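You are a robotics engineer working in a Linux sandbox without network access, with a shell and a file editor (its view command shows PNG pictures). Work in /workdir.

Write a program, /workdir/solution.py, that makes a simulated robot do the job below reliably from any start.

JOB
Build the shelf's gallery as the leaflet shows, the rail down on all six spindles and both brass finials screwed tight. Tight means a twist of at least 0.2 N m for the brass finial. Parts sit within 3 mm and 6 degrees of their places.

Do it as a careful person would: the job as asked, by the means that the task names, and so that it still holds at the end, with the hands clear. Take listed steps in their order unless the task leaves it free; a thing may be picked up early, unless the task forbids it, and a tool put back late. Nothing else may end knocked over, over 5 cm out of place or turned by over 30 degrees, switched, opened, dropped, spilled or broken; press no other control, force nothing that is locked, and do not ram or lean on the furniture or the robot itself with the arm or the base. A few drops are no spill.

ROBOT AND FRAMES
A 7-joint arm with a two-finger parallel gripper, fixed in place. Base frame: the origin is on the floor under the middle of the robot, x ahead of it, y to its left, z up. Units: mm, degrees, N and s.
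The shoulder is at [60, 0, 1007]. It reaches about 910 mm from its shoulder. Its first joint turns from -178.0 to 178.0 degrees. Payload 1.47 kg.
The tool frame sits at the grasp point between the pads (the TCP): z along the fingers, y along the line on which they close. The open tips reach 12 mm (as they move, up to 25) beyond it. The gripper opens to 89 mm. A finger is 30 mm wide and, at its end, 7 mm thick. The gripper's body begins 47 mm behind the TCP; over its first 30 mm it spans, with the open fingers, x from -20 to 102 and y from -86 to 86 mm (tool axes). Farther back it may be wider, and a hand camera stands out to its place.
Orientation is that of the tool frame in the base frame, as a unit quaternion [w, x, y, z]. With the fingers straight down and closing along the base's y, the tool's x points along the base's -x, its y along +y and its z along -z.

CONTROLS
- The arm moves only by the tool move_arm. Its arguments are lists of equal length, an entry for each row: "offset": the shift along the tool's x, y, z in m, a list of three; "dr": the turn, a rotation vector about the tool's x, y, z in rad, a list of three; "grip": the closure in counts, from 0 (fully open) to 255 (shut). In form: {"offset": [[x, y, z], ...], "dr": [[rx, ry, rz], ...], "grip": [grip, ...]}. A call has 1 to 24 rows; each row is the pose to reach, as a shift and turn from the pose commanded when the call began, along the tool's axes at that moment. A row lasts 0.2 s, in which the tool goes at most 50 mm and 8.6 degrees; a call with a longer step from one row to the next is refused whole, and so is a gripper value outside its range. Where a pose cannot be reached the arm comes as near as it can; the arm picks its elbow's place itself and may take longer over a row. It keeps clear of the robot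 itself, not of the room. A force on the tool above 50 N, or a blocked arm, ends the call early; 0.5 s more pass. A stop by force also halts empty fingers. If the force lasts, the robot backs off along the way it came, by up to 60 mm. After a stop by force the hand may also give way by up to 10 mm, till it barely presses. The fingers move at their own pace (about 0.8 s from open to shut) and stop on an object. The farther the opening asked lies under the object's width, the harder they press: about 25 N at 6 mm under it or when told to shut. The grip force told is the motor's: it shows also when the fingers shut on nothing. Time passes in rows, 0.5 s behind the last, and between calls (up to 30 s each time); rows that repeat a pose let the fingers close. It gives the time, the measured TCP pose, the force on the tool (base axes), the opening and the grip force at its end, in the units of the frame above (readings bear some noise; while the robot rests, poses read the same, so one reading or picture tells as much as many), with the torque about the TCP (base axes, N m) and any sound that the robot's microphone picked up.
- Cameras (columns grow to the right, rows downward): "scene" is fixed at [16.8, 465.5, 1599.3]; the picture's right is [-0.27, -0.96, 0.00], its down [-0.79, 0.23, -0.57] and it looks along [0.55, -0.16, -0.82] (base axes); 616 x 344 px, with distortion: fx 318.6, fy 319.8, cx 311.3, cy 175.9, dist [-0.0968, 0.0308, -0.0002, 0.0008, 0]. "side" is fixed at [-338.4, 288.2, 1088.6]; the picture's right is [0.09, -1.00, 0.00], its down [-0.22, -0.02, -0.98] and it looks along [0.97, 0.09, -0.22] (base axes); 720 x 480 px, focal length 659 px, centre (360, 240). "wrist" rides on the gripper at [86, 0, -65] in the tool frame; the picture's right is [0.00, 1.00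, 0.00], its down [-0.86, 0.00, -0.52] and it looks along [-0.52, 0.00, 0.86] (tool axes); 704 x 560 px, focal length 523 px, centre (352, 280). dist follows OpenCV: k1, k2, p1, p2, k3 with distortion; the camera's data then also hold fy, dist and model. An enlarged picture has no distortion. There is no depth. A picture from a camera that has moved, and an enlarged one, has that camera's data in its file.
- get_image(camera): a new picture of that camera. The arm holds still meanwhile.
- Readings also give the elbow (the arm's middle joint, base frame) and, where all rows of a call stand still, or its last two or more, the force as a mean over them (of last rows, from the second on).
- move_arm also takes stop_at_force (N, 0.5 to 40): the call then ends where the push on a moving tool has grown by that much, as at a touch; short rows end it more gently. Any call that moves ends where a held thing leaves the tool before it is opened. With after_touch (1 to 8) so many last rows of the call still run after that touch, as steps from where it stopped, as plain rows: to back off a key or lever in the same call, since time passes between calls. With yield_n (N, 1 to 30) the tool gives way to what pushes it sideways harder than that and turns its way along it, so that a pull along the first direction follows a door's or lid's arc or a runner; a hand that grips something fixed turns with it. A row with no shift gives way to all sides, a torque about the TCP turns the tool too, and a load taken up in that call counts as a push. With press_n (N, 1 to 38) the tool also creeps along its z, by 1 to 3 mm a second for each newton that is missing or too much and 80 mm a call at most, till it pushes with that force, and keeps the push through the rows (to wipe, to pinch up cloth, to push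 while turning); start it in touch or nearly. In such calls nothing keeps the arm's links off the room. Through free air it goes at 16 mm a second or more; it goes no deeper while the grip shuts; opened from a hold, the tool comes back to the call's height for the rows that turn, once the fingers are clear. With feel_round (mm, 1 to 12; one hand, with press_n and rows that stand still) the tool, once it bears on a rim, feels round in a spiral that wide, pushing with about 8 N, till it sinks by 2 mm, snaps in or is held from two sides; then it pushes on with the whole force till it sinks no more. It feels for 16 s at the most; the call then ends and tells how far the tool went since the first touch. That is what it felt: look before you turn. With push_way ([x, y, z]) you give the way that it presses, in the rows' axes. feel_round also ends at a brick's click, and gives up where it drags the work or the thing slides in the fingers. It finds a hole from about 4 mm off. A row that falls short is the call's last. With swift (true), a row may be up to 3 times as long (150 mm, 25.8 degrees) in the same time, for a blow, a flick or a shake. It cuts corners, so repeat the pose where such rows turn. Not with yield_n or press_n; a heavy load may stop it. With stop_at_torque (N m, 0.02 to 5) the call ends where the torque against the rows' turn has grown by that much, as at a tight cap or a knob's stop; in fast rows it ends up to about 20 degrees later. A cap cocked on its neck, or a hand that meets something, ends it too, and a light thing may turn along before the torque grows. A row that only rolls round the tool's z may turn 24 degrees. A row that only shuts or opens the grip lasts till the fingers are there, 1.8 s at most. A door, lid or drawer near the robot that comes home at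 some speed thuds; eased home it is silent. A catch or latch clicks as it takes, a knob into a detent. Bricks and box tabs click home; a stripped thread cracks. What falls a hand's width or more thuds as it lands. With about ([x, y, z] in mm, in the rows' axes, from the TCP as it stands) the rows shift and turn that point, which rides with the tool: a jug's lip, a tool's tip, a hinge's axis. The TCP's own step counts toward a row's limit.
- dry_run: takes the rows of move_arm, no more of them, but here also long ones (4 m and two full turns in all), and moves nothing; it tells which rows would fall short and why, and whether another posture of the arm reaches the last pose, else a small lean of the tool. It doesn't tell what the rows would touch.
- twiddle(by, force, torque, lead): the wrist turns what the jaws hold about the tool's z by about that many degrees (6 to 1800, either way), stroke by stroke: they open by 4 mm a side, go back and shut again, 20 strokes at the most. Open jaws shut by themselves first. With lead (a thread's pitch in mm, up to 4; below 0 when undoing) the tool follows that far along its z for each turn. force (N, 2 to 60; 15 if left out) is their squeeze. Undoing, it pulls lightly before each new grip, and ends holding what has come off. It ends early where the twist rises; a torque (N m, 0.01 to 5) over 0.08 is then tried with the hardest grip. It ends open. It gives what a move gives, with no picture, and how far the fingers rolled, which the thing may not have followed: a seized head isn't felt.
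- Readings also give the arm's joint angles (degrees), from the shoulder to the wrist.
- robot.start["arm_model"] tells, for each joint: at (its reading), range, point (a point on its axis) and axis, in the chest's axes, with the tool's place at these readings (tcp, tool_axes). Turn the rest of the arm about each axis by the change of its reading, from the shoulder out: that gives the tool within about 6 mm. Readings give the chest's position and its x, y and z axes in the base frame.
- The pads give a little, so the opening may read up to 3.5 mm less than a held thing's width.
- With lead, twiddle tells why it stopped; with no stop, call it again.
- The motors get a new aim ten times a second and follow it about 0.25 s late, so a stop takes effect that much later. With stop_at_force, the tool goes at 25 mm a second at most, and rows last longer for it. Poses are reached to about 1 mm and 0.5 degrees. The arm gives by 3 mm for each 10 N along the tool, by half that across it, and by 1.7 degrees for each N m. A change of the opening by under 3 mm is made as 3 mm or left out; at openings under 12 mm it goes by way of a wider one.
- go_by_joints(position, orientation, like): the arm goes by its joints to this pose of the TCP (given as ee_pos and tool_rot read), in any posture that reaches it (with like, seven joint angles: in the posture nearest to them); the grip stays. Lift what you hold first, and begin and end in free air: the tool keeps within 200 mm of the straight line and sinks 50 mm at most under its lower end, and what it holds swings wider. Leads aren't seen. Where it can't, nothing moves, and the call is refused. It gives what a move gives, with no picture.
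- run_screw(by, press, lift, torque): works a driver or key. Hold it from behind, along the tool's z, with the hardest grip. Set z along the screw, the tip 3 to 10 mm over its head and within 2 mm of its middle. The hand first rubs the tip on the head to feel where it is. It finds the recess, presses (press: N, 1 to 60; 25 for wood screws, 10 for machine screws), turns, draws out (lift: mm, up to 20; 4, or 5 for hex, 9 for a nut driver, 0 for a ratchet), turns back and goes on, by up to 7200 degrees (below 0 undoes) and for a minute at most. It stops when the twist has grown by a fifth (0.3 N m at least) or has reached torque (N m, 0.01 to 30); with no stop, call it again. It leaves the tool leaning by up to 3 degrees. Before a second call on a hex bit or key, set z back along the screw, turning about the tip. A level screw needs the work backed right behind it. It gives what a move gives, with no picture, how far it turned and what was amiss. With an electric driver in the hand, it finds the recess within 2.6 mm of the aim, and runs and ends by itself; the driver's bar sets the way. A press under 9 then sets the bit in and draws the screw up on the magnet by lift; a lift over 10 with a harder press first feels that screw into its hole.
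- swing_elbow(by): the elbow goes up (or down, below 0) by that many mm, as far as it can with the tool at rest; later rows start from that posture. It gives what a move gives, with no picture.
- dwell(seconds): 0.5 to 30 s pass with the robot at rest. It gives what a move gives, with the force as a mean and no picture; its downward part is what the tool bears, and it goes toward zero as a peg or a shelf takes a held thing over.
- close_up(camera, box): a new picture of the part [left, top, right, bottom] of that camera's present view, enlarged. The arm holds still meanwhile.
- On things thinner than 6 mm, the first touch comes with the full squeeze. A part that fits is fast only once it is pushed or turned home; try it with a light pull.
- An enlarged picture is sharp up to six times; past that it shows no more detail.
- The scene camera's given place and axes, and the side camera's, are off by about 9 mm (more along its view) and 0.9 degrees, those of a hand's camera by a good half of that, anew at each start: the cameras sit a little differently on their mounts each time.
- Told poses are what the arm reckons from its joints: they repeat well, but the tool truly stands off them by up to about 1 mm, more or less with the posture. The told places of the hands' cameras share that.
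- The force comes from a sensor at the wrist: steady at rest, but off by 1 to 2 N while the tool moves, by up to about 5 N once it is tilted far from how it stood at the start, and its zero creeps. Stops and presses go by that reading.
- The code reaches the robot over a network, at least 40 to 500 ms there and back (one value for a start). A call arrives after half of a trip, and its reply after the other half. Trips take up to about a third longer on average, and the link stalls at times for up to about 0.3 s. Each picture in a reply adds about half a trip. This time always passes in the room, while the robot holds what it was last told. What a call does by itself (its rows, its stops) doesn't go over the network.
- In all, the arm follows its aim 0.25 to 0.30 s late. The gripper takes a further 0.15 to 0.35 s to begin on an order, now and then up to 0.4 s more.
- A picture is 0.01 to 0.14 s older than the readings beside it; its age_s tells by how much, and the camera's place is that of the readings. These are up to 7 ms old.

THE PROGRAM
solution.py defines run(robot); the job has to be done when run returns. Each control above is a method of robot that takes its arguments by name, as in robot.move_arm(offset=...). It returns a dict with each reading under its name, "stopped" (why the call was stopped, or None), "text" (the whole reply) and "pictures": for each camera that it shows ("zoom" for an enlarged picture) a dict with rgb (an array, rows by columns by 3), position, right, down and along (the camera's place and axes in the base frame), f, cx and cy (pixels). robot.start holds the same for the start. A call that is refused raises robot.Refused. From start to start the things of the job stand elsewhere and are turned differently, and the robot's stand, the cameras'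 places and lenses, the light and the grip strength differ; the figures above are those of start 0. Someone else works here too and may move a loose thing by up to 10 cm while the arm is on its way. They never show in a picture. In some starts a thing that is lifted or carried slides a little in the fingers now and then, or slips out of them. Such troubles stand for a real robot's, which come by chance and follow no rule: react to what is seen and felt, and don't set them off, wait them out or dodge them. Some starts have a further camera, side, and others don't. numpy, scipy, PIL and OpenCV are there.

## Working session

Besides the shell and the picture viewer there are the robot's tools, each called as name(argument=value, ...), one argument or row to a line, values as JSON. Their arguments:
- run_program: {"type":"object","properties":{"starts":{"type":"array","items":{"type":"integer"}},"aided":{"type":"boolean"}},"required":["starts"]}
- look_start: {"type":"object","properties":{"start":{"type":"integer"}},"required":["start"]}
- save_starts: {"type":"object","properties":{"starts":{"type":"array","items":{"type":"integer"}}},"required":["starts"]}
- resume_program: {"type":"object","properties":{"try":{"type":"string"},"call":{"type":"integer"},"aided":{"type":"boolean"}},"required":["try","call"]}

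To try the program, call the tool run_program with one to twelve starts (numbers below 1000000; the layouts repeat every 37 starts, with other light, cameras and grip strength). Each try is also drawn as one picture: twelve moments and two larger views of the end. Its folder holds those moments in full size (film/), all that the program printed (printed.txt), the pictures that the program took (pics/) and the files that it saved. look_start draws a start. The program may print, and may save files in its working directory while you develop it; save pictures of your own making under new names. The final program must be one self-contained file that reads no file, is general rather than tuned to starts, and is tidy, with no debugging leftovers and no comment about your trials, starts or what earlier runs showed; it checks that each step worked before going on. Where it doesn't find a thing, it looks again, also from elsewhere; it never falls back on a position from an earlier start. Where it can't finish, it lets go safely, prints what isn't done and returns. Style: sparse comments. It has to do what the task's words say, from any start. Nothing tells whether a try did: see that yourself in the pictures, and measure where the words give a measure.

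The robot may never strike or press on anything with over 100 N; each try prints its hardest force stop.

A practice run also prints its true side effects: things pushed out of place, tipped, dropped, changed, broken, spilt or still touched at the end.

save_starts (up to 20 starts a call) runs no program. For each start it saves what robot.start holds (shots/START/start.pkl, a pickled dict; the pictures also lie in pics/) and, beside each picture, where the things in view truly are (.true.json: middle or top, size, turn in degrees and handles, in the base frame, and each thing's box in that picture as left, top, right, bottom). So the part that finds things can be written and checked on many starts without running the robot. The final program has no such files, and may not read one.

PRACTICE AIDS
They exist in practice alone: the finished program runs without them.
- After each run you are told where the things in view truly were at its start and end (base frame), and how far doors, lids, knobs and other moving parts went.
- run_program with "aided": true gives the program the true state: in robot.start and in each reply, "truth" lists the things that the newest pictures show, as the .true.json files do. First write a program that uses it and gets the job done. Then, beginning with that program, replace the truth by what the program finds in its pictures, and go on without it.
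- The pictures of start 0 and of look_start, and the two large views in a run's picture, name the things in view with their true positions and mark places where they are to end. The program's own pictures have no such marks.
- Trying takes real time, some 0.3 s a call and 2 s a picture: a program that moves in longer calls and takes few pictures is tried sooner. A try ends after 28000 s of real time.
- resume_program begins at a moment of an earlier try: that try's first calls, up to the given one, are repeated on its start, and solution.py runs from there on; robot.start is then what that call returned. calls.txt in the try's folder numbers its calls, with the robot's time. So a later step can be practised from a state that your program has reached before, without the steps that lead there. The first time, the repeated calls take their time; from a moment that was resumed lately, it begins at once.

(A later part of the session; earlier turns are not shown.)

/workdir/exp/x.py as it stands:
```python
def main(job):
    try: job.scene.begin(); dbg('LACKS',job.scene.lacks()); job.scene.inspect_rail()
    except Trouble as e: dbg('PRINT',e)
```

```bash
cd /workdir && cat src/g_scene.py; cat build.sh lg sm
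```

```text
class Scene:
    """Where the things are, kept up to date from wrist pictures, and how far the gallery is built."""

    def __init__(self, arm):
        self.arm, self.space = arm, arm.space
        self.shelf = self.rail = self.leaflet = self.top = None
        self.parts, self.boards, self.doubts = [], [], []
        self.surveys = 0
        self.seated, self.capped, self.railed = set(), set(), False

    def slot(self, k, height=0):
        return self.shelf @ pose(np.eye(3), SLOTS[k] + height * UP)

    def place_of(self, k):
        """Where the middle of the spindle or post of a slot belongs."""
        return self.slot(k, -ROW[k].foot)

    def rail_place(self):
        return shifted(self.shelf, (RAIL_LEVEL + RAIL[:, 2].max()) * UP)

    def finial_place(self, k):
        return self.slot(k, RAIL_LEVEL + np.ptp(RAIL[:, 2]) - FINIAL.foot)

    def doubted(self, part):
        return any(norm(flat(part.centre - P)) < 30 for P in self.doubts)

    def lacks(self):
        """Whether something that is still needed has not been found."""
        needed = [ROW[k] for k in range(len(ROW)) if k not in self.seated] + [FINIAL] * (2 - len(self.capped))
        found = [part.kind for part in self.parts if not self.doubted(part)]
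        return any(found.count(kind) < needed.count(kind) for kind in needed) or (self.rail is None and not self.railed)

    def fixtures(self):
        """Name, pose and shape of all but the loose turned parts; a shape is a box's corners or a kind."""
        out = [('shelf', self.shelf, SHELF)] + [(('rod', k), self.slot(k), ROD) for k in (0, 7)]
        out += [(('seated', k), self.place_of(k), ROW[k]) for k in self.seated]
        out += [(('finial', k), self.finial_place(k), FINIAL) for k in self.capped]
        if self.railed or self.rail is not None:
            out.append(('rail', self.rail_place() if self.railed else self.rail, RAIL))
        if self.leaflet is not None:
            out += [('leaflet', self.leaflet, LEAFLET), ('sheet', self.leaflet @ SHEET_LEAN, SHEET)]
        for i, (corners, T) in enumerate(self.boards):
            blocks = BARS if corners is RAIL_BOARD else [HOLDER + p for p in HOLDERS]
            out += [(('board', i, j), T, block) for j, block in enumerate([corners] + blocks)]
        return out

    def furnish(self):
        things = self.fixtures() + [(part, part.pose, part.kind) for part in self.parts]
        self.space.solids = {name: Solid(T, shape.points if isinstance(shape, Kind) else shape) for name, T, shape in things}

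    def sweep(self, middle, stations):
        """Pictures from high up, wherever the arm can go; a station is a radius and a bearing from middle."""
        views = []
        for radius, offset in stations:
            P = flat(self.arm.model.shoulder) + radius * heading(middle + offset) + self.space.table * UP
            if self.top is None or within(self.top, P) > -40:
                with suppress(Trouble):
                    self.arm.travel(self.arm.aimed(P, 450, middle + offset, 35 if radius > 600 else 25))
                views.append(self.arm.look())
        return views

    def overview(self, wide=False):
        stations = [(490, d) for d in (-38, -13, 13, 38)] + [(690, d) for d in (46, 23, 0, -23, -46)]
        if wide:
            stations = ([(530, d) for d in (-65, -45, -25, 0, 25, 45, 65)] + [(730, d) for d in (68, 52, 36, 18, -18, -36, -52, -68)]
                        + [(400, d) for d in (-40, 0, 40)])
        aside = (0, 5, -5, 9, -9)[self.surveys % 5]
        self.surveys += 1
        return self.sweep(bearing(self.shelf[:3, 3] - self.arm.model.shoulder) + aside, stations)

    def begin(self):
        """Finds the shelf, learns the camera's mount and the table's height on it, and finds the rest."""
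        arm, lens = self.arm, self.arm.lens
        camera = arm.robot.start['pictures']['scene']
        eye, ray = np.array(camera['position']), np.array(camera['along'])
        middle = bearing(eye + ray * (self.space.table - eye[2]) / ray[2] - arm.model.shoulder)
        arm.jump(arm.raised(arm.q, self.space.table + 320))
        views = []
        for station in [(radius, d) for radius in (530, 690) for d in (10, -10, 30, -30, 50, -50, 75, -75)]:
            views += self.sweep(middle, [station])
            self.shelf, score = find_row(views, self.space.table + SHELF_HEIGHT, (), False)
            if score > 0.8:
                break
        else:
            raise Trouble('the shelf is nowhere to be seen')
        wide = self.overview()
        self.shelf, _ = find_row(wide, self.shelf[2, 3], (), False)
        strip = apply(self.shelf, box(range(-160, 161, 8), (-14, 14), [0]))
        lens.pine = np.median(np.vstack([lookup(v.logs, v.project(strip))[v.sees(strip)] for v in wide]), 0)
        for view in wide:
            view.adopt(lens)
        self.leaflet = find_leaflet(Plan(wide, self.space.table), self.space.table, self.shelf)
        self.furnish()
        close = []
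        out = bearing(self.shelf[:3, 1] * np.sign(self.shelf[:3, 1] @ (self.shelf[:3, 3] - arm.model.shoulder)))
        for x, swing, tilt in ((0, -90, 0), (-100, 0, 0), (0, 0, 35), (100, 0, 0), (0, 90, 0)):
            arm.travel(arm.aimed(self.shelf[:3, 3] + x * heading(out + 90), 270, out + swing, tilt))
            close.append(arm.look())
        mount, row, error = calibrate(close, self.shelf)
        if error > 1.2:
            raise Trouble('the pictures of the shelf do not agree')
        lens.mount = mount
        self.space.table = row[2, 3] - SHELF_HEIGHT
        for view in wide + close:
            view.adopt(lens)
        self.shelf = max((slid(row, [0, 0, 0, deg]) for deg in (0, 180)), key=lambda T: fit_block(close, T, SHELF, 'pine', (2, 1))[1])
        self.top = find_table(Plan(wide, self.space.table), self.space.table)
        self.take_stock(wide)

    def survey(self, wide=False):
        """Looks over the whole table again."""
        views = self.overview(wide)
        if not self.track_shelf(views):
            before = self.shelf
            row, _ = find_row(views, self.space.table + SHELF_HEIGHT, self.seated, self.railed)
            self.shelf, self.space.solids = row if row[:3, 0] @ before[:3, 0] > 0 else slid(row, [0, 0, 0, 180]), {}
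            if not self.track_shelf(views):
                self.shelf = before
                self.furnish()
                raise Trouble('the shelf is not to be found')
        self.audit(views)
        self.take_stock(views)

    def take_stock(self, views):
        table = self.space.table
        plan = Plan(views, table)
        self.leaflet = find_leaflet(plan, table, self.shelf)
        taken = plan.cover(self.shelf, SHELF) | (1 - plan.cover(np.eye(4), np.column_stack([self.top, np.zeros(4)])))
        if self.leaflet is not None:
            taken |= plan.cover(self.leaflet, LEAFLET * [1.3, 2, 1])
        self.rail = None
        if not self.railed:
            rough = max((plan.match(rail_pattern(plan, z), z, range(180)) for z in table + np.array([10, 28, 95])), key=lambda m: m[1])
            rail, share = fit_rail(views, rough[0])
            self.rail = rail if rough[1] > 0.5 and share > 0.5 else None
        self.boards = find_boards(plan, table, taken, 0 * taken if self.rail is None else plan.cover(self.rail, RAIL * [1, 1.3, 1]))
        self.find_loose(views)
        self.boards = [(corners, T if corners is RAIL_BOARD else self.board_way(views, T)) for corners, T in self.boards]
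        self.furnish()

    def board_way(self, views, T):
        """A spindle board's pose, turned so that its holders are where spindles stand or holes show."""
        def signs(T):
            holes = apply(T, HOLDERS)
            standing = sum(any(norm(flat(p.centre - P)) < 8 and p.kind.pegged for p in self.parts) for P in holes)
            dark = [lookup(cv2.dilate(v.spots(v.scale(P)), np.ones((7, 7))), v.project(P)) for v in views for P in holes if v.sees(P)]
            return standing + 3 * np.mean(dark or [0])
        return max((T, slid(T, [0, 0, 0, 180])), key=signs)

    def find_loose(self, views):
        """Renews the loose parts that the pictures cover."""
        known = [(T, shape.rough if isinstance(shape, Kind) else [shape]) for name, T, shape in self.fixtures()
                 if name != 'shelf' and name[0] != 'board']
        found = find_parts(views, known, self.space.table, self.top)

        def same(a, b):
            return norm(a.centre - b.centre) < 18 and a.kind.tint == b.kind.tint

        def covered(part):
            points, itself = apply(part.pose, part.kind.points[::9]), [p for p in self.parts if same(p, part)]
            return sum(v.sees(points).all() and self.space.hidden(v.eye, points, itself).mean() < 0.3 for v in views) >= 2

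        def gone(part):
            if any(norm(part.centre - T[:3, 3]) < 10 for T, _ in known) or any(same(part, new) and covered(new) for new in found):
                return True
            return covered(part) and fit_part(views, part, (2, 1.2), (1, 1, 1, 3, 3), self.space)[1] < 0.65

        kept = [old for old in self.parts if not gone(old)]
        self.parts = kept + [new for new in found if not any(same(old, new) for old in kept) and (covered(new) or len(views) > 4)]
        self.furnish()

    def shelf_contour(self, view, T):
        """The shelf's top with its free holes and rods; once the rail is on, what stands under it as well."""
        free = [SLOTS[k] for k in range(1, 7) if k not in self.seated]
        contour = [(*outline(view, T, [SHELF[1::2]], 5), 'pine'), hole_contour(view, T, free, HOLE_RADIUS)]
        for k in {0, 7} - self.capped:
            foot = RAIL_LEVEL + 13 if self.railed else RAIL_LEVEL if k in self.seated else 0
            points, normals = outline(view, T, [p + SLOTS[k] for p in ROD.pieces], 2)
            contour.append((points[points[:, 2] > foot + 1], normals[points[:, 2] > foot + 1], 'brass'))
        contour = visible(view, T, contour, self.space, ['shelf', ('rod', 0), ('rod', 7)])
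        for k, kind in enumerate(ROW if self.railed else ()):
            part = (*outline(view, T, [p + SLOTS[k] - kind.foot * UP for p in kind.rough], 4), kind.tint)
            contour += visible(view, T, [part], self.space, ['shelf', ('rod', k), ('seated', k)])
        return contour

    def track_shelf(self, views):
        """Refines the shelf's pose; False if it isn't near where it was."""
        start = pose(self.shelf[:3, :3], [*self.shelf[:2, 3], self.space.table + SHELF_HEIGHT])
        best, most = None, 0.3
        for along in (0, 5, -5):
            T, share = fit(lambda x: slid(start, x + [along, 0, 0, 0]), (3, 3, 0.5, 0.7), views, self.shelf_contour, (4, 2, 1, 0.7))
            if share > most:
                best, most = T, share + 0.04
        if best is not None:
            self.shelf = best
            self.furnish()
        return best is not None

    def standing(self, views, kind, place, skip):
        """How high over a place a part of that kind stands upright, or None."""
        part, share = fit_part(views, Part(kind, place), (4, 2, 1, 0.6), (1.5, 1.5, 4, 4, 4), self.space, skip)
        core = apply(part.pose, kind.points[np.abs(kind.points[:, 2]) < kind.head][::5] * 0.6)
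        colours = [lookup(v.colour(kind.tint), v.project(core))[v.sees(core) & ~self.space.hidden(v.eye, core, skip)] for v in views]
        off = part.centre - place[:3, 3]
        if share > 0.4 and norm(off[:2]) < 5 and angle(part.axis, UP) < 6 and np.mean(np.concatenate(colours + [[0]])) > 0.4:
            return off[2]

    def is_seated(self, views, k):
        height = self.standing(views, ROW[k], self.place_of(k), [('seated', k), ('rod', k)])
        return height is not None and abs(height) < 4.5

    def finial_height(self, views, k):
        """How far the finial on a rod stands above the rail, or None."""
        height = self.standing(views, FINIAL, shifted(self.finial_place(k), 2 * UP), [('finial', k), ('rod', k), 'rail'])
        return None if height is None else height + 2

    def audit(self, views):
        """Takes from the pictures how far the gallery is built."""
        covered = bool(self.capped)
        if len(self.seated) == len(ROW) and not covered:
            rail, share = fit(lambda x: nudged(self.rail_place(), x), (2, 1, 5, 3, 1.5, 0.3), views,
                              lambda view, T: visible(view, T, rail_contour(view, T)[:2]), (6, 3, 1.5, 0.7))
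            covered = share > 0.5
            self.railed = covered and (apply(rail, RAIL) - apply(self.rail_place(), RAIL))[:, 2].max() < 3
        if not covered:
            self.railed = False
            self.seated = {k for k in range(len(ROW)) if self.is_seated(views, k)}
        self.furnish()
        if self.railed:
            self.capped = {k for k in (0, 7) if self.finial_height(views, k) is not None}
            self.furnish()

    def check_gallery(self):
        """Audits the gallery from close by, and returns the pictures."""
        views = []
        for x in sorted((-115, 115), key=lambda x: norm(apply(self.shelf, [x, 0, 0]) - self.arm.pose[:3, 3])):
            for side in (1, -1) if not views else (-1, 1):
                points = apply(self.shelf, box(x + np.linspace(-75, 75, 4), [0], [45]))
                self.arm.travel(self.arm.viewpoint(points, 280, list(self.space.solids), side=UP + side * self.shelf[:3, 1]))
                views.append(self.arm.look())
        if not self.track_shelf(views):
            raise Trouble('the shelf is not where it was')
        self.audit(views)
        return views

    def close_views(self, points, distance, skip, count=2):
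        views = []
        for _ in range(count):
            self.arm.travel(self.arm.viewpoint(points, distance, skip, [v.eye for v in views]))
            views.append(self.arm.look())
        return views

    def inspect(self, part):
        """The part as it shows from close by, with what stands round it."""
        views = self.close_views(apply(part.pose, part.kind.points[::15]), 220, [part])
        self.find_loose(views)
        near = [p for p in self.parts if p.kind is part.kind and norm(p.centre - part.centre) < 45]
        if not near:
            self.doubts.append(part.centre)
            raise Trouble('the %s is not where it was' % part.kind.name)
        part = min(near, key=lambda p: norm(p.centre - part.centre))
        part.pose = fit_part(views, part, (1.5, 0.8, 0.5), space=self.space)[0].pose
        if angle(part.axis, UP) < 6:
            part.pose = pose(np.eye(3), part.centre)
        self.furnish()
        return part

    def inspect_rail(self):
        """Measures the rail from both sides at both ends, and turns its z away from its blind holes."""
        if self.rail is None:
            raise Trouble('the rail is nowhere to be seen')
        views = []
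        ends = sorted((-130, 130), key=lambda x: norm(apply(self.rail, [x, 0, 0]) - self.arm.pose[:3, 3]))
        for x, sides in zip(ends, ((1, -1), (-1, 1))):
            for side in sides:
                points = apply(self.rail, box(x + np.linspace(-60, 60, 7), [0], [0]))
                self.arm.travel(self.arm.viewpoint(points, 260, ['rail'], side=UP + 0.7 * side * np.cross(UP, self.rail[:3, 0])))
                views.append(self.arm.look())
        rail, share = fit_rail(views, self.rail, self.space)
        if share < 0.6 or norm(rail[:3, 3] - self.rail[:3, 3]) > 15:
            raise Trouble('the rail is not where it was')
        darkness = {1: [], -1: []}
        for view in views:
            spots = cv2.dilate(view.spots(view.scale(rail[:3, 3])), np.ones((5, 5)))
            for side in darkness:
                for P in apply(rail, SLOTS[1:-1] + [0, 0, side * 6.5]):
                    if angle(view.eye - P, side * rail[:3, 2]) < 65 and view.sees(P, 8) and not self.space.hidden(view.eye, P[None], ['rail'])[0]:
                        darkness[side].append(lookup(spots, view.project(P)))
        side = max(darkness, key=lambda s: len(darkness[s]))
        if len(darkness[side]) < 3:
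            raise Trouble('the faces of the rail do not show')
        holed = np.median(darkness[side]) > 0.12
        self.rail = nudged(rail, [0, 0, 0, 180]) if holed == (side > 0) else rail
        self.furnish()
#!/bin/bash
# ./build.sh            -> final solution.py ; ./build.sh dev [exp/x.py] -> with logging
cd /workdir; cat src/[a-y]_*.py > solution.py
[ "$1" = dev ] && cat exp/dev.py $2 >> solution.py
python3 -m py_compile solution.py && wc -l solution.py
#!/bin/bash
# lg run [from-pattern] : compact log
cut -c1-${W:-200} /workdir/runs/$1/log.txt | grep -v "^  File\|^    *[~^]\|> \(carry\|close_on\|line_up\|let_go\|take\|inspect \)\|< \(carry\|line_up\)" | sed 's/^ *//; s/move_arm //; s/stop_at_force/sf/'
#!/bin/bash
# sm RUNNUMBER : troubles and retries of each start
for d in /workdir/runs/$1_*; do echo "== $(basename $d) $(grep END $d/log.txt) rods:$(grep -c ' rods \[' $d/log.txt) press:$(grep -c press_n $d/log.txt) feel:$(grep -c feel_round $d/log.txt) restage:$(grep -c '> restage' $d/log.txt) astray:$(grep -c 'measure_hold True' $d/log.txt) high:$(grep -o 'route \[.*\]' $d/log.txt | grep -o '[0-9]\+' | sort -n | tail -1)"; grep -n "PRINT\|Error" $d/log.txt | sed 's/PRINT //; s/looking again: //; s/; the commanded pose.*//' | cut -c1-110 | tr '\n' '|'; echo; done
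```

```bash
cd /workdir && W=190 ./lg 029_start50 | sed -n '60,330p' | cut -c1-190 | head -260
```

```text
#104 10 {'press_n': 6, 'push_way': [0.003054447655304107, 0.0034512674661801297, 0.9999893794898009], 'yield_n': 1} p [335.1 452.5 808.2] F [0.1 0.8 5.8] w 15.6 
#105 3 {'sf': 5} p [334.5 451.9 808.2] F [-0.6  1.5  0.5] w 15.6 stopped in row 3: TOUCH
#106 2  p [334.5 451.2 808.4] F [ 0.2 -0.1  0.2] w 23.2 
#107 5  p [334.3 451.1 883.2] F [ 0.1 -0.3  0. ] w 23.2 
standing green spindle 0.21 share 0.77 d [ 0.56 -0.46  0.21] r [ 0.23 -0.32  0.  ] [108]
> seat_next
< inspect white spindle@[120.8 636.1 788.6]/0 share 0.83 d [-0.01  0.   -0.  ] r [ 0.02 -0.    0.  ] [110, 112] 9s
< grasp (7.18 G(psi0 lean0 x0 z16 open29.9 w16))  
#113 2  p [143.5 626.5 920.7] F [ 0.2 -0.1  0.1] w 30.4 
hover fit share 0.97 d [-0.21 -0.14  0.81] r [ 0.07 -0.46  0.  ] [116]
#117 1  p [120.8 636.3 860.4] F [ 0.1 -0.2  0.3] w 30.4 
#118 16 {'sf': 4.0} p [120.7 635.9 805.2] F [ 0.1 -0.3  0. ] w 30.4 
#119 2  p [120.7 635.9 806.4] F [ 0.2 -0.3  0.6] w 15.6 
#120 8  p [120.6 635.9 860.3] F [ 0.1 -0.3 -0.3] w 15.6 
route [65, 119, 119, 44] turn 30
< measure_hold False share 0.87 d [-0.19 -0.47 -0.28] r 0.2 v124 
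< track_shelf True share 0.89 d [0.25 0.01 0.93] r [0.   0.   0.09] [124] 
#125 1  p [299.  489.2 837.8] F [ 0.2 -0.4  0.1] w 15.6 
#126 10 {'sf': 3} p [299.1 489.7 812.6] F [-1.7 -0.1  0.6] w 15.6 
#127 6 {'sf': 5} p [299.1 489.8 809.1] F [-0.2  0.8  0.5] w 15.6 stopped in row 5: TOUCH
#128 2  p [299.4 489.4 808.9] F [ 0.1 -0.2  0.1] w 23.2 
#129 5  p [299.2 489.3 883.8] F [ 0.  -0.3  0.3] w 23.2 
standing white spindle 0.74 share 0.96 d [0.44 1.05 0.74] r [ 0.2  -0.42  0.  ] [130]
> seat_next
< inspect white spindle@[ 76.4 596.3 789. ]/0 share 0.83 d [-0.    0.   -0.05] r [-0.04  0.01  0.  ] [132, 134] 6s
< grasp (5.18 G(psi0 lean0 x0 z16 open29.9 w16))  
#135 2  p [100.2 592.2 919.8] F [ 0.  -0.4  0.3] w 30.4 
hover fit share 0.94 d [-0.69 -0.06  0.72] r [-0.08 -0.47  0.  ] [138]
#139 1  p [ 75.5 596.4 860.5] F [ 0.2 -0.4  0.3] w 30.4 
#140 16 {'sf': 4.0} p [ 76.  596.1 805.7] F [ 0.  -0.3  0.4] w 30.4 
#141 2  p [ 75.9 596.1 805.7] F [ 0.1 -0.5  0.3] w 15.6 
#142 8  p [ 76.1 595.8 860.9] F [ 0.1 -0.4  0.2] w 15.6 
route [67, 119, 119, 44] turn 34
< measure_hold False share 0.84 d [-0.08 -0.4  -0.13] r 0.2 v146 
< track_shelf True share 1.00 d [0.36 0.6  0.78] r [ 0.    0.   -0.16] [146] 
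#147 1  p [372.  414.8 836.1] F [ 0.1 -0.4  0.4] w 15.2 
#148 10 {'sf': 3} p [372.4 414.9 814.5] F [-0.3 -0.2  0.4] w 15.2 stopped in row 10: TOUCH
#149 10 {'press_n': 6, 'push_way': [0.0033759642868575056, 0.0015243764715936576, 0.9999931395422199], 'yield_n': 1} p [371.5 414.9 808.1] F [-1.9 -1.9  6.3] w 15.2 
#150 3 {'sf': 5} p [371.5 414.7 808.1] F [-0.8 -0.5  1.3] w 15.2 stopped in row 3: TOUCH
#151 2  p [371.5 414.7 808. ] F [ 0.2 -0.3  0.4] w 23.2 
#152 5  p [371.1 413.5 882.5] F [ 0.1 -0.4  0.3] w 23.2 
standing white spindle 0.97 share 0.94 d [ 0.43 -0.06  0.97] r [ 0.05 -0.41 -0.  ] [153]
> seat_next
< inspect green spindle@[720.7 179.6 788.8]/0 share 0.80 d [-0.01 -0.02  0.  ] r [ 0.   -0.01 -0.  ] [155, 158] 5s
< grasp (12.71 G(psi12 lean12 x-0 z16 open29.9 w16))  
#159 2  p [704.3  80.2 876.5] F [ 0.1 -0.6 -0.1] w 30.0 
hover fit share 0.77 d [ 0.18  0.69 -0.57] r [-0.33 -0.89  0.  ] [163]
#164 1  p [717.3 179.5 859.7] F [ 0.1 -0.5  0.3] w 30.0 
#165 17 {'sf': 4.0} p [717.6 179.7 804. ] F [ 0.2 -0.4  0.3] w 30.0 
#166 2  p [717.6 179.7 804.1] F [ 0.3 -0.5  0.5] w 15.6 
#167 8  p [717.1 179.2 859. ] F [ 0.4 -0.4 -0.2] w 15.6 
route [66, 66, 69, 44] turn 46
< measure_hold True share 0.77 d [ 4.17 -0.73 -3.55] r 2.2 v170 
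< track_shelf True share 0.86 d [ 0.24 -0.7   0.83] r [0.   0.   0.29] [170] 
< measure_hold False share 0.83 d [-0.14 -0.08  0.13] r -0.1 v172 
< track_shelf True share 0.88 d [0.31 0.25 0.65] r [ 0.    0.   -0.02] [172] 
#173 1  p [445.9 341.4 839.8] F [ 0.3 -0.5  0.3] w 15.6 
#174 10 {'sf': 3} p [446.2 340.7 814.9] F [ 0.1 -0.4  0.3] w 15.6 
#175 6 {'sf': 5} p [446.3 340.7 814.4] F [ 0.1 -0.3  0.2] w 15.6 stopped in row 3: TOUCH
#176 7 {'sf': 15} p [446.7 340.9 841.6] F [ 0.3 -0.3  0.2] w 15.6 
< measure_hold False share 0.82 d [-0.03 -0.01  0.07] r -1.1 v178 
< track_shelf True share 0.92 d [-0.16  0.22  0.56] r [ 0.    0.   -0.03] [178] 
#179 1  p [446.  341.  839.4] F [ 0.1 -0.3  0.2] w 15.6 
#180 10 {'sf': 3} p [446.5 340.7 814.8] F [ 0.3 -0.3  0.8] w 15.6 
#181 6 {'sf': 5} p [446.4 340.7 814.8] F [ 0.  -0.6  0.7] w 15.6 stopped in row 4: TOUCH
#182 7 {'sf': 15} p [445.9 340.3 841. ] F [ 0.  -0.5  0.2] w 15.6 
< measure_hold False share 0.82 d [-0.02 -0.03  0.05] r -1.0 v184 
< track_shelf True share 0.91 d [-0.16 -0.14  0.58] r [0.   0.   0.01] [184] 
#185 1  p [445.2 340.4 839.6] F [ 0.  -0.4  0.3] w 15.6 
#186 10 {'sf': 3} p [445.9 340.4 814.5] F [ 0.2 -0.2  0.8] w 15.6 
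#187 6 {'sf': 5} p [445.8 340.3 814.5] F [ 0.2 -0.5  1. ] w 15.6 stopped in row 3: TOUCH
#188 7 {'sf': 15} p [445.4 341.  841.8] F [ 0.1 -0.3  0.1] w 15.6 
< measure_hold False share 0.83 d [-0.07  0.02  0.14] r -0.3 v190 
< track_shelf True share 0.91 d [0.03 0.07 0.67] r [ 0.    0.   -0.02] [190] 
#191 1  p [445.5 340.8 838.7] F [ 0.1 -0.6  0.3] w 15.6 
#192 10 {'sf': 3} p [445.9 340.7 814.3] F [ 0.4 -0.3  1.7] w 15.6 
#193 6 {'sf': 5} p [445.7 340.6 814.3] F [ 0.2 -0.7  1. ] w 15.6 stopped in row 3: TOUCH
#194 7 {'sf': 15} p [445.2 340.  841.4] F [ 0.1 -0.5  0.2] w 15.6 
! seat_next the green spindle does not go in
PRINT looking again: the green spindle does not go in
> put_away
#195 15 {'sf': 4} p [445.5 340.5 906.6] F [ 0.1 -0.6  0.5] w 15.6 
route [109, 109, 99, 29] turn 34
#198 1  p [568.2  46.1 824.8] F [-0.1 -0.7  0.5] w 15.6 
#199 14 {'sf': 2.5} p [568.9  46.1 792.4] F [ 0.  -0.5  1.2] w 15.6 stopped in row 14: TOUCH
< land -3.89  8s
#200 2  p [568.9  46.2 792.4] F [ 0.1 -0.4  0.5] w 23.2 
#201 13 {'sf': 8} p [568.7  45.1 847.3] F [ 0.2 -0.5  0.4] w 23.2 
> survey
< track_shelf True share 0.70 d [1.25 0.88 0.99] r [ 0.    0.   -0.17] [204, 206, 208] 
< audit None seated [1, 2, 3, 4, 6] railed False capped set() 
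< fit_rail (T[322.3 315.3 765.5] z[0.03 0.03 1.  ] 0.84)  3s
< take_stock None table 740.7 rail T[322.3 315.3 765.5] z[0.03 0.03 1.  ] boards 3 leaflet True parts post@[240.8 703.  772.7]/1 green spindle@[993.4 145.  757.2]/98 post@[544.9 175.3 770.
> seat_next
< inspect green spindle@[616.8  42.9 749.1]/90 share 0.85 d [-0.04 -0.01  0.05] r [-0.01  0.01 -0.  ] [222, 224] 18s
< grasp (150.72 G(psi-48 lean42 x-11 z22 open29.9 w16))  
#225 2  p [624.6  19.8 881.1] F [ 0.2 -0.5  0.6] w 30.0 
hover fit share 0.89 d [-0.33  1.06 -0.05] r [0.16 0.16 0.  ] [228]
#229 1  p [610.4  44.8 828.4] F [ 0.3 -0.8  0.4] w 30.0 
#230 16 {'sf': 4.0} p [610.7  44.1 773.4] F [ 0.4 -0.9  0.5] w 30.0 
#231 2  p [610.5  44.7 773.6] F [ 0.4 -0.8  0.9] w 15.6 
#232 8  p [609.7  44.5 828.7] F [ 0.5 -0.8  0.3] w 15.6 
route [56, 99, 99, 38] turn 149
REFUSED go_by_joints it found no way there; nothing moved [ 41.87   1.27   0.88 133.99 167.17   3.54  12.  ] [428.92 322.85 890.12] [ 26.5  13.4 -15.7 141.3  22.5 -16.7  -8.7]
REFUSED go_by_joints it found no way there; nothing moved [ 34.19   7.33  -7.41 137.64  94.84  -6.58   1.65] [534.61 121.52 858.39] [ 26.5  13.4 -15.7 141.3  22.5 -16.7  -8.7]
#234 3  p [599.9  48.  875.1] F [ 0.4 -0.9  0.2] w 15.6 
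#235 3  p [581.5  62.4 871.9] F [ 0.4 -0.9  0.3] w 15.6 
#236 3  p [559.4  86.2 865. ] F [ 0.4 -0.8  0.5] w 15.6 
#237 3  p [534.6 121.3 858.2] F [ 0.7 -0.8  0.3] w 15.6 
REFUSED go_by_joints it found no way there; nothing moved [ 41.87   1.27   0.88 133.99 167.17   3.54  12.  ] [428.92 322.85 890.12] [ -7.3   7.   33.9 144.   65.6 -11.2  28.3]
#238 2  p [516.7 136.3 852.5] F [ 0.6 -0.7  0.3] w 15.6 
#239 2  p [497.6 159.7 848.8] F [ 0.2 -1.   0. ] w 15.6 
#240 2  p [478.4 191.9 850.1] F [ 0.7 -1.1  0.4] w 15.6 
#241 2  p [460.  232.3 856.6] F [ 0.3 -0.8  0.2] w 15.6 
#242 2  p [443.2 276.6 869.9] F [ 0.7 -0.8  0.4] w 15.6 
#243 3  p [429.3 323.  890.4] F [ 0.7 -1.   0.4] w 15.6 
REFUSED go_by_joints it found no way there; nothing moved [ 45.07   9.18  -3.49 136.41 171.63  13.91   7.  ] [428.92 322.85 828.42] [-31.2  48.7  91.6 148.6  55.3 -52.1 104. ]
REFUSED go_by_joints it found no way there; nothing moved [  6.93  28.94  44.06 142.51 113.47 -19.09  55.5 ] [309.1  210.07 703.18] [-31.2  48.7  91.6 148.6  55.3 -52.1 104. ]
#244 6  p [374.5 278.3 777.7] F [ 0.5 -0.8  2. ] w 0.0 stopped in row 6: the held thing left the tool; the commanded pose is now the measured one
! line_up the arm was stopped: stopped in row 6: the held thing left the tool; the commanded pose is now the measured one
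! seat_next the arm was stopped: stopped in row 6: the held thing left the tool; the commanded pose is now the measured one
PRINT looking again: the arm was stopped: stopped in row 6: the held thing left the tool; the commanded pose is now the measured one
> put_away
#245 2  p [374.6 278.7 779.2] F [ 0.4 -0.6  4.4] w 22.8 
#246 13 {'sf': 8} p [372.  280.9 832.5] F [ 0.5 -0.6  0.4] w 22.8 
> survey
< track_shelf True share 0.69 d [-0.68  0.05  1.62] r [0.  0.  0.1] [249, 251, 253] 
< audit None seated [1, 2, 3, 4, 6] railed False capped set() 
< fit_rail (T[304.1 308.5 763.3] z[-0.01 -0.01 -1.  ] 0.87)  
< take_stock None table 740.7 rail T[304.1 308.5 763.3] z[-0.01 -0.01 -1.  ] boards 3 leaflet True parts green spindle@[993.4 145.  757.2]/98 post@[240.8 702.5 771.8]/1 post@[545.  174.7 7
> seat_next
! inspect the green spindle is not where it was
! seat_next the green spindle is not where it was
PRINT looking again: the green spindle is not where it was
> put_away
#273 13 {'sf': 8} p [905.3  72.5 878.3] F [ 0.2 -1.2  0. ] w 22.8 
> survey
< track_shelf True share 0.69 d [ 0.19 -0.04  0.41] r [ 0.    0.   -0.07] [275, 277, 279] 
< audit None seated [1, 2, 3, 4, 6] railed False capped set() 
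< fit_rail (T[304.  308.8 764.5] z[-0.   -0.01 -1.  ] 0.92)  4s
< take_stock None table 740.7 rail T[304.  308.8 764.5] z[-0.   -0.01 -1.  ] boards 3 leaflet True parts green spindle@[375.4 338.9 748.3]/91 post@[240.7 702.9 772.3]/1 post@[544.9 175.8 7
> seat_next
< inspect green spindle@[374.1 339.2 748.7]/91 share 0.87 d [ 0.   -0.   -0.01] r [0.   0.02 0.  ] [293, 295] 18s
< grasp (inf None)  
> restage green spindle@[374.1 339.2 748.7]/91 0
< grasp (103.35 G(psi-179 lean1 x0 z19 open88.0 w74))  
#296 2  p [375.5 363.1 878.8] F [ 0.1 -0.8  0.7] w 88.0 
hover fit share 0.89 d [-0.64 -0.02  0.49] r [ 0.35 -0.89  0.  ] [298]
#299 1  p [374.  338.7 823.3] F [ 0.2 -0.7  0.6] w 88.0 
#300 16 {'sf': 4.0} p [373.5 339.3 768.3] F [ 0.2 -0.9  0.7] w 88.0 
#301 2  p [375.7 341.5 773.8] F [0.9 0.7 7.6] w 57.2 
#302 8  p [373.5 338.9 823.6] F [ 0.  -0.7  0.6] w 57.2 
> set_down list8 False
route [49, 69, 69, 29] turn 84
#306 1  p [563.   48.  806.9] F [ 0.2 -0.8  0.5] w 57.2 
#307 14 {'sf': 2.5} p [562.7  48.1 778.9] F [ 0.3 -0.7  0.8] w 57.2 stopped in row 10: TOUCH
< land 0.16  10s
#308 2  p [562.6  48.1 778.9] F [ 0.4 -0.9  0.6] w 81.2 
#309 4  p [550.4  48.6 832.6] F [ 0.3 -1.   0.6] w 81.2 
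< set_down green spindle@[568.1  45.3 755. ]/104  12s
< restage green spindle@[568.1  45.3 755. ]/104  26s
< inspect green spindle@[570.1  47.3 749. ]/89 share 0.78 d [-0.03 -0.   -0.02] r [-0.03 -0.02  0.  ] [311, 313] 5s
< grasp (154.44 G(psi60 lean29 x11 z22 open29.9 w16))  
#314 2  p [591.9  48.4 886.4] F [ 0.4 -0.5  0.6] w 30.4 
hover fit share 0.92 d [ 0.11  0.22 -0.12] r [ 0.07  0.12 -0.  ] [316]
#317 1  p [571.   47.3 828.2] F [ 0.5 -0.5  0.6] w 30.4 
#318 17 {'sf': 4.0} p [571.   47.2 773.4] F [ 0.3 -0.8  0.5] w 30.4 
#319 2  p [571.1  47.2 773.5] F [ 0.2 -0.7  0.6] w 15.6 
#320 8  p [571.7  47.2 828.4] F [ 0.1 -0.8  0.3] w 15.6 
route [55, 149, 149, 44] turn 124
REFUSED go_by_joints it found no way there; nothing moved [-27.84  22.14  40.78 138.36 -83.21 -39.12  25.  ] [439.27 316.66 928.67] [  5.2  37.3  -1.2  70.8   2.6 101.3   3.2]
< measure_hold False share 0.95 d [ 0.39 -0.22 -0.75] r -0.1 v325 
< track_shelf True share 0.96 d [ 0.01 -2.6  -0.51] r [0.   0.   0.31] [325] 
#326 1  p [437.9 315.3 821.1] F [ 0.5 -0.9  0. ] w 15.6 
#327 10 {'sf': 3} p [437.7 315.5 797.9] F [-0.3 -0.5 -0.3] w 15.6 stopped in row 10: TOUCH
#328 10 {'press_n': 6, 'push_way': [-0.866785515006751, -0.0012231970868144858, 0.4986796313800753], 'yield_n': 1} p [437.7 315.9 792.3] F [0.  0.2 3.9] w 15.6 
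#329 4 {'sf': 5} p [437.5 315.9 792.3] F [-0.1  0.4  0.7] w 15.6 stopped in row 4: TOUCH
#330 2  p [438.1 315.4 792. ] F [ 0.4 -0.9 -0.1] w 22.4 
#331 5  p [437.6 316.3 867. ] F [ 0.4 -1.   0. ] w 22.4 
standing green spindle -1.57 share 0.92 d [ 0.73  0.3  -1.57] r [ 0.43 -0.   -0.  ] [332]
> seat_next
< inspect post@[543.8 175.3 769.4]/0 share 0.84 d [-0.   -0.01 -0.03] r [ 0.01 -0.01 -0.  ] [337, 339] 7s
< grasp (3.22 G(psi0 lean0 x0 z16 open38 w24))  
#340 2  p [567.8 173.1 903.1] F [ 0.4 -0.9  0.4] w 37.6 
hover fit share 0.93 d [-0.16  0.82  0.16] r [-0.14 -0.51  0.  ] [342]
#343 1  p [543.8 176.3 841.1] F [ 0.5 -0.7  0.5] w 37.6 
#344 16 {'sf': 4.0} p [543.9 176.2 785.9] F [ 0.2 -0.7  0.4] w 37.6 
#345 2  p [543.8 176.2 785.8] F [ 0.3 -0.8  0.4] w 21.2 
#346 8  p [543.4 176.1 841.2] F [ 0.3 -0.8  0.5] w 21.2 
route [56, 69, 123, 123] turn 12
#348 go_by_joints   p [516.4 264.3 908.1] F [ 0.3 -0.6  0.4] w 0.0 the held thing left the tool; the commanded pose is now the measured one
! line_up the arm was stopped: the held thing left the tool; the commanded pose is now the measured one
! seat_next the arm was stopped: the held thing left the tool; the commanded pose is now the measured one
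PRINT looking again: the arm was stopped: the held thing left the tool; the commanded pose is now the measured one
> put_away
#349 2  p [516.6 264.1 908.2] F [ 0.4 -0.7  0.2] w 30.8 
> survey
< track_shelf True share 0.64 d [0.48 2.83 0.81] r [ 0.    0.   -0.28] [351, 353, 355] 
< audit None seated [1, 2, 3, 4, 5, 6] railed False capped set() 
< fit_rail (T[304.3 308.2 763.3] z[ 0.02  0.02 -1.  ] 0.95)  
< take_stock None table 740.7 rail T[304.3 308.2 763.3] z[ 0.02  0.02 -1.  ] boards 3 leaflet True parts post@[530.1 248.9 791.3]/0 post@[241.2 702.8 769.3]/1 finial@[277.3 758.8 754.5]/77
> seat_next
< inspect post@[529.6 249.2 791.9]/0 share 0.82 d [ 0.02 -0.02  0.01] r [-0.01 -0.01  0.  ] [369, 371] 17s
< grasp (9.58 G(psi0 lean0 x0 z16 open38 w24))  
#372 2  p [530.  225.5 922.8] F [ 0.4 -0.5  0.2] w 38.0 
hover fit share 0.91 d [-0.04  0.2   0.5 ] r [-0.11 -0.18  0.  ] [375]
#376 1  p [529.4 249.3 863.4] F [ 0.4 -0.5  0.2] w 38.0 
#377 16 {'sf': 4.0} p [530.2 249.8 808.5] F [ 0.2 -0.6  0.4] w 38.0 
#378 2  p [530.4 249.8 808.8] F [ 1.3 -0.4  0.8] w 21.2 
#379 8  p [529.8 249.6 863.4] F [ 0.4 -0.7  0.2] w 21.2 
< measure_hold True share 0.76 d [-2.05 -0.92  4.56] r -2.8 v381 
< track_shelf True share 0.77 d [-1.99 -2.98  0.1 ] r [ 0.    0.   -0.62] [381] 
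< measure_hold True share 0.89 d [ 6.42 -0.29 -4.41] r 4.6 v383 
< track_shelf True share 0.83 d [-0.24  0.28  0.19] r [0.   0.   0.04] [383] 
< measure_hold False share 0.89 d [-0.05 -0.03  0.03] r -0.1 v385 
< track_shelf True share 0.80 d [ 0.01 -0.27  0.  ] r [ 0.    0.   -0.12] [385] 
#386 1  p [519.1 266.3 906.7] F [ 0.4 -0.5  0.1] w 21.2 
#387 10 {'sf': 3} p [519.  265.9 886.2] F [ 0.3 -0.6  0.8] w 21.2 stopped in row 9: TOUCH
#388 10 {'press_n': 6, 'push_way': [0.028925293036115417, 0.004025299939270394, 0.9995734712191795], 'yield_n': 1} p [519.1 265.9 886.2] F [ 0.  -0.5  6.1] w 21.2 
#389 7 {'sf': 15} p [518.1 265.7 907.1] F [ 0.4 -0.6  0. ] w 21.2 
< measure_hold False share 0.88 d [-0.02 -0.02  0.01] r -0.1 v391 
< track_shelf True share 0.74 d [ 0.34 -0.21 -0.04] r [0.   0.   0.06] [391] 
#392 1  p [518.9 265.5 906.8] F [ 0.4 -0.4 -0.1] w 21.2 
#393 10 {'sf': 3} p [519.1 265.7 886.3] F [ 0.3 -0.6  0.6] w 21.2 stopped in row 10: TOUCH
#394 10 {'press_n': 6, 'push_way': [0.02772896719214264, 0.0021868989120186026, 0.9996130860635997], 'feel_round': 4} p [517.5 267.4 806.6] F [ 0.4 -0.5  0.1] w 21.2  mean force: 
#395 4 {'sf': 5} p [517.6 267.5 806.4] F [ 0.  -0.9  0.6] w 21.2 stopped in row 4: TOUCH
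#396 2  p [517.6 267.5 806.4] F [ 0.3 -0.6  0.1] w 30.4 
#397 5  p [516.4 266.7 881.4] F [ 0.2 -0.5 -0.1] w 30.4 
standing post 0.10 share 0.81 d [-0.99  1.06  0.1 ] r [ 0.58 -0.61  0.  ] [398]
> seat_next
< inspect post@[240.1 702.  770.3]/0 share 0.89 d [ 0.01  0.01 -0.02] r [-0.02  0.03  0.  ] [400, 402] 8s
< grasp (28.51 G(psi22 lean22 x-0 z16 open38 w24))  
#403 2  p [219.  693.1 901. ] F [ 0.2 -0.5  0.3] w 37.6 
hover fit share 0.90 d [-1.12  0.53  0.6 ] r [ 0.05 -0.39  0.  ] [406]
#407 1  p [237.7 696.6 840.4] F [ 0.4 -0.4  0.1] w 37.6 
#408 16 {'sf': 4.0} p [237.9 696.9 785.8] F [ 0.4 -0.5  0.1] w 37.6 
#409 2  p [238.  696.9 786.1] F [ 0.6 -0.6  0.1] w 21.2 
#410 8  p [237.6 697.2 840.9] F [ 0.4 -0.4 -0.2] w 21.2 
route [55, 55, 123, 123] turn 40
< measure_hold True share 0.81 d [ 1.71 -0.07 -5.59] r 1.5 v412 
< track_shelf True share 0.85 d [-0.91  1.47  0.95] r [0.   0.   0.35] [412] 
< measure_hold False share 0.79 d [-0.13  0.02  0.25] r -0.0 v414 
< track_shelf True share 0.83 d [0.04 0.11 1.14] r [0. 0. 0.] [414] 
#415 1  p [261.7 525.2 913.1] F [ 0.4 -0.5  0. ] w 21.2 
#416 10 {'sf': 3} p [261.3 525.4 888.1] F [ 0.4 -0.5 -0.2] w 21.2 
#417 21 {'sf': 5} p [261.3 525.  887.9] F [ 0.1 -0.6  0.4] w 21.2 stopped in row 2: TOUCH
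#418 7 {'sf': 15} p [261.  524.8 914.3] F [ 0.3 -0.6 -0.5] w 21.2 
< measure_hold False share 0.74 d [-0.03  0.04  0.11] r -0.1 v420 
< track_shelf True share 0.84 d [-0.28 -0.04  1.09] r [0. 0. 0.] [420] 
#421 1  p [261.2 525.1 912.9] F [ 0.4 -0.3 -0.1] w 21.2 
#422 10 {'sf': 3} p [261.2 525.5 887.9] F [ 0.4 -0.4  0.4] w 21.2 
#423 21 {'sf': 5} p [261.3 525.9 887.8] F [ 0.3 -0.3  0.5] w 21.2 stopped in row 3: TOUCH
#424 7 {'sf': 15} p [260.7 525.5 914.8] F [ 0.3 -0.6  0. ] w 21.2 
< measure_hold False share 0.75 d [-0.07 -0.02  0.09] r -0.9 v426 
< track_shelf True share 0.81 d [ 0.33 -0.01  1.09] r [0.   0.   0.01] [426] 
#427 1  p [260.5 524.5 912.5] F [ 0.3 -0.6 -0.1] w 21.2 
#428 10 {'sf': 3} p [261.6 524.6 887.5] F [ 0.3 -0.4 -0.2] w 21.2 
#429 21 {'sf': 5} p [261.7 524.3 887.5] F [ 0.3 -0.7  0.5] w 21.2 stopped in row 3: TOUCH
#430 8 {'sf': 15} p [260.8 523.9 914.5] F [ 0.3 -0.3 -0.2] w 21.2 
< measure_hold False share 0.74 d [-0.08 -0.04  0.15] r -0.3 v432 
```

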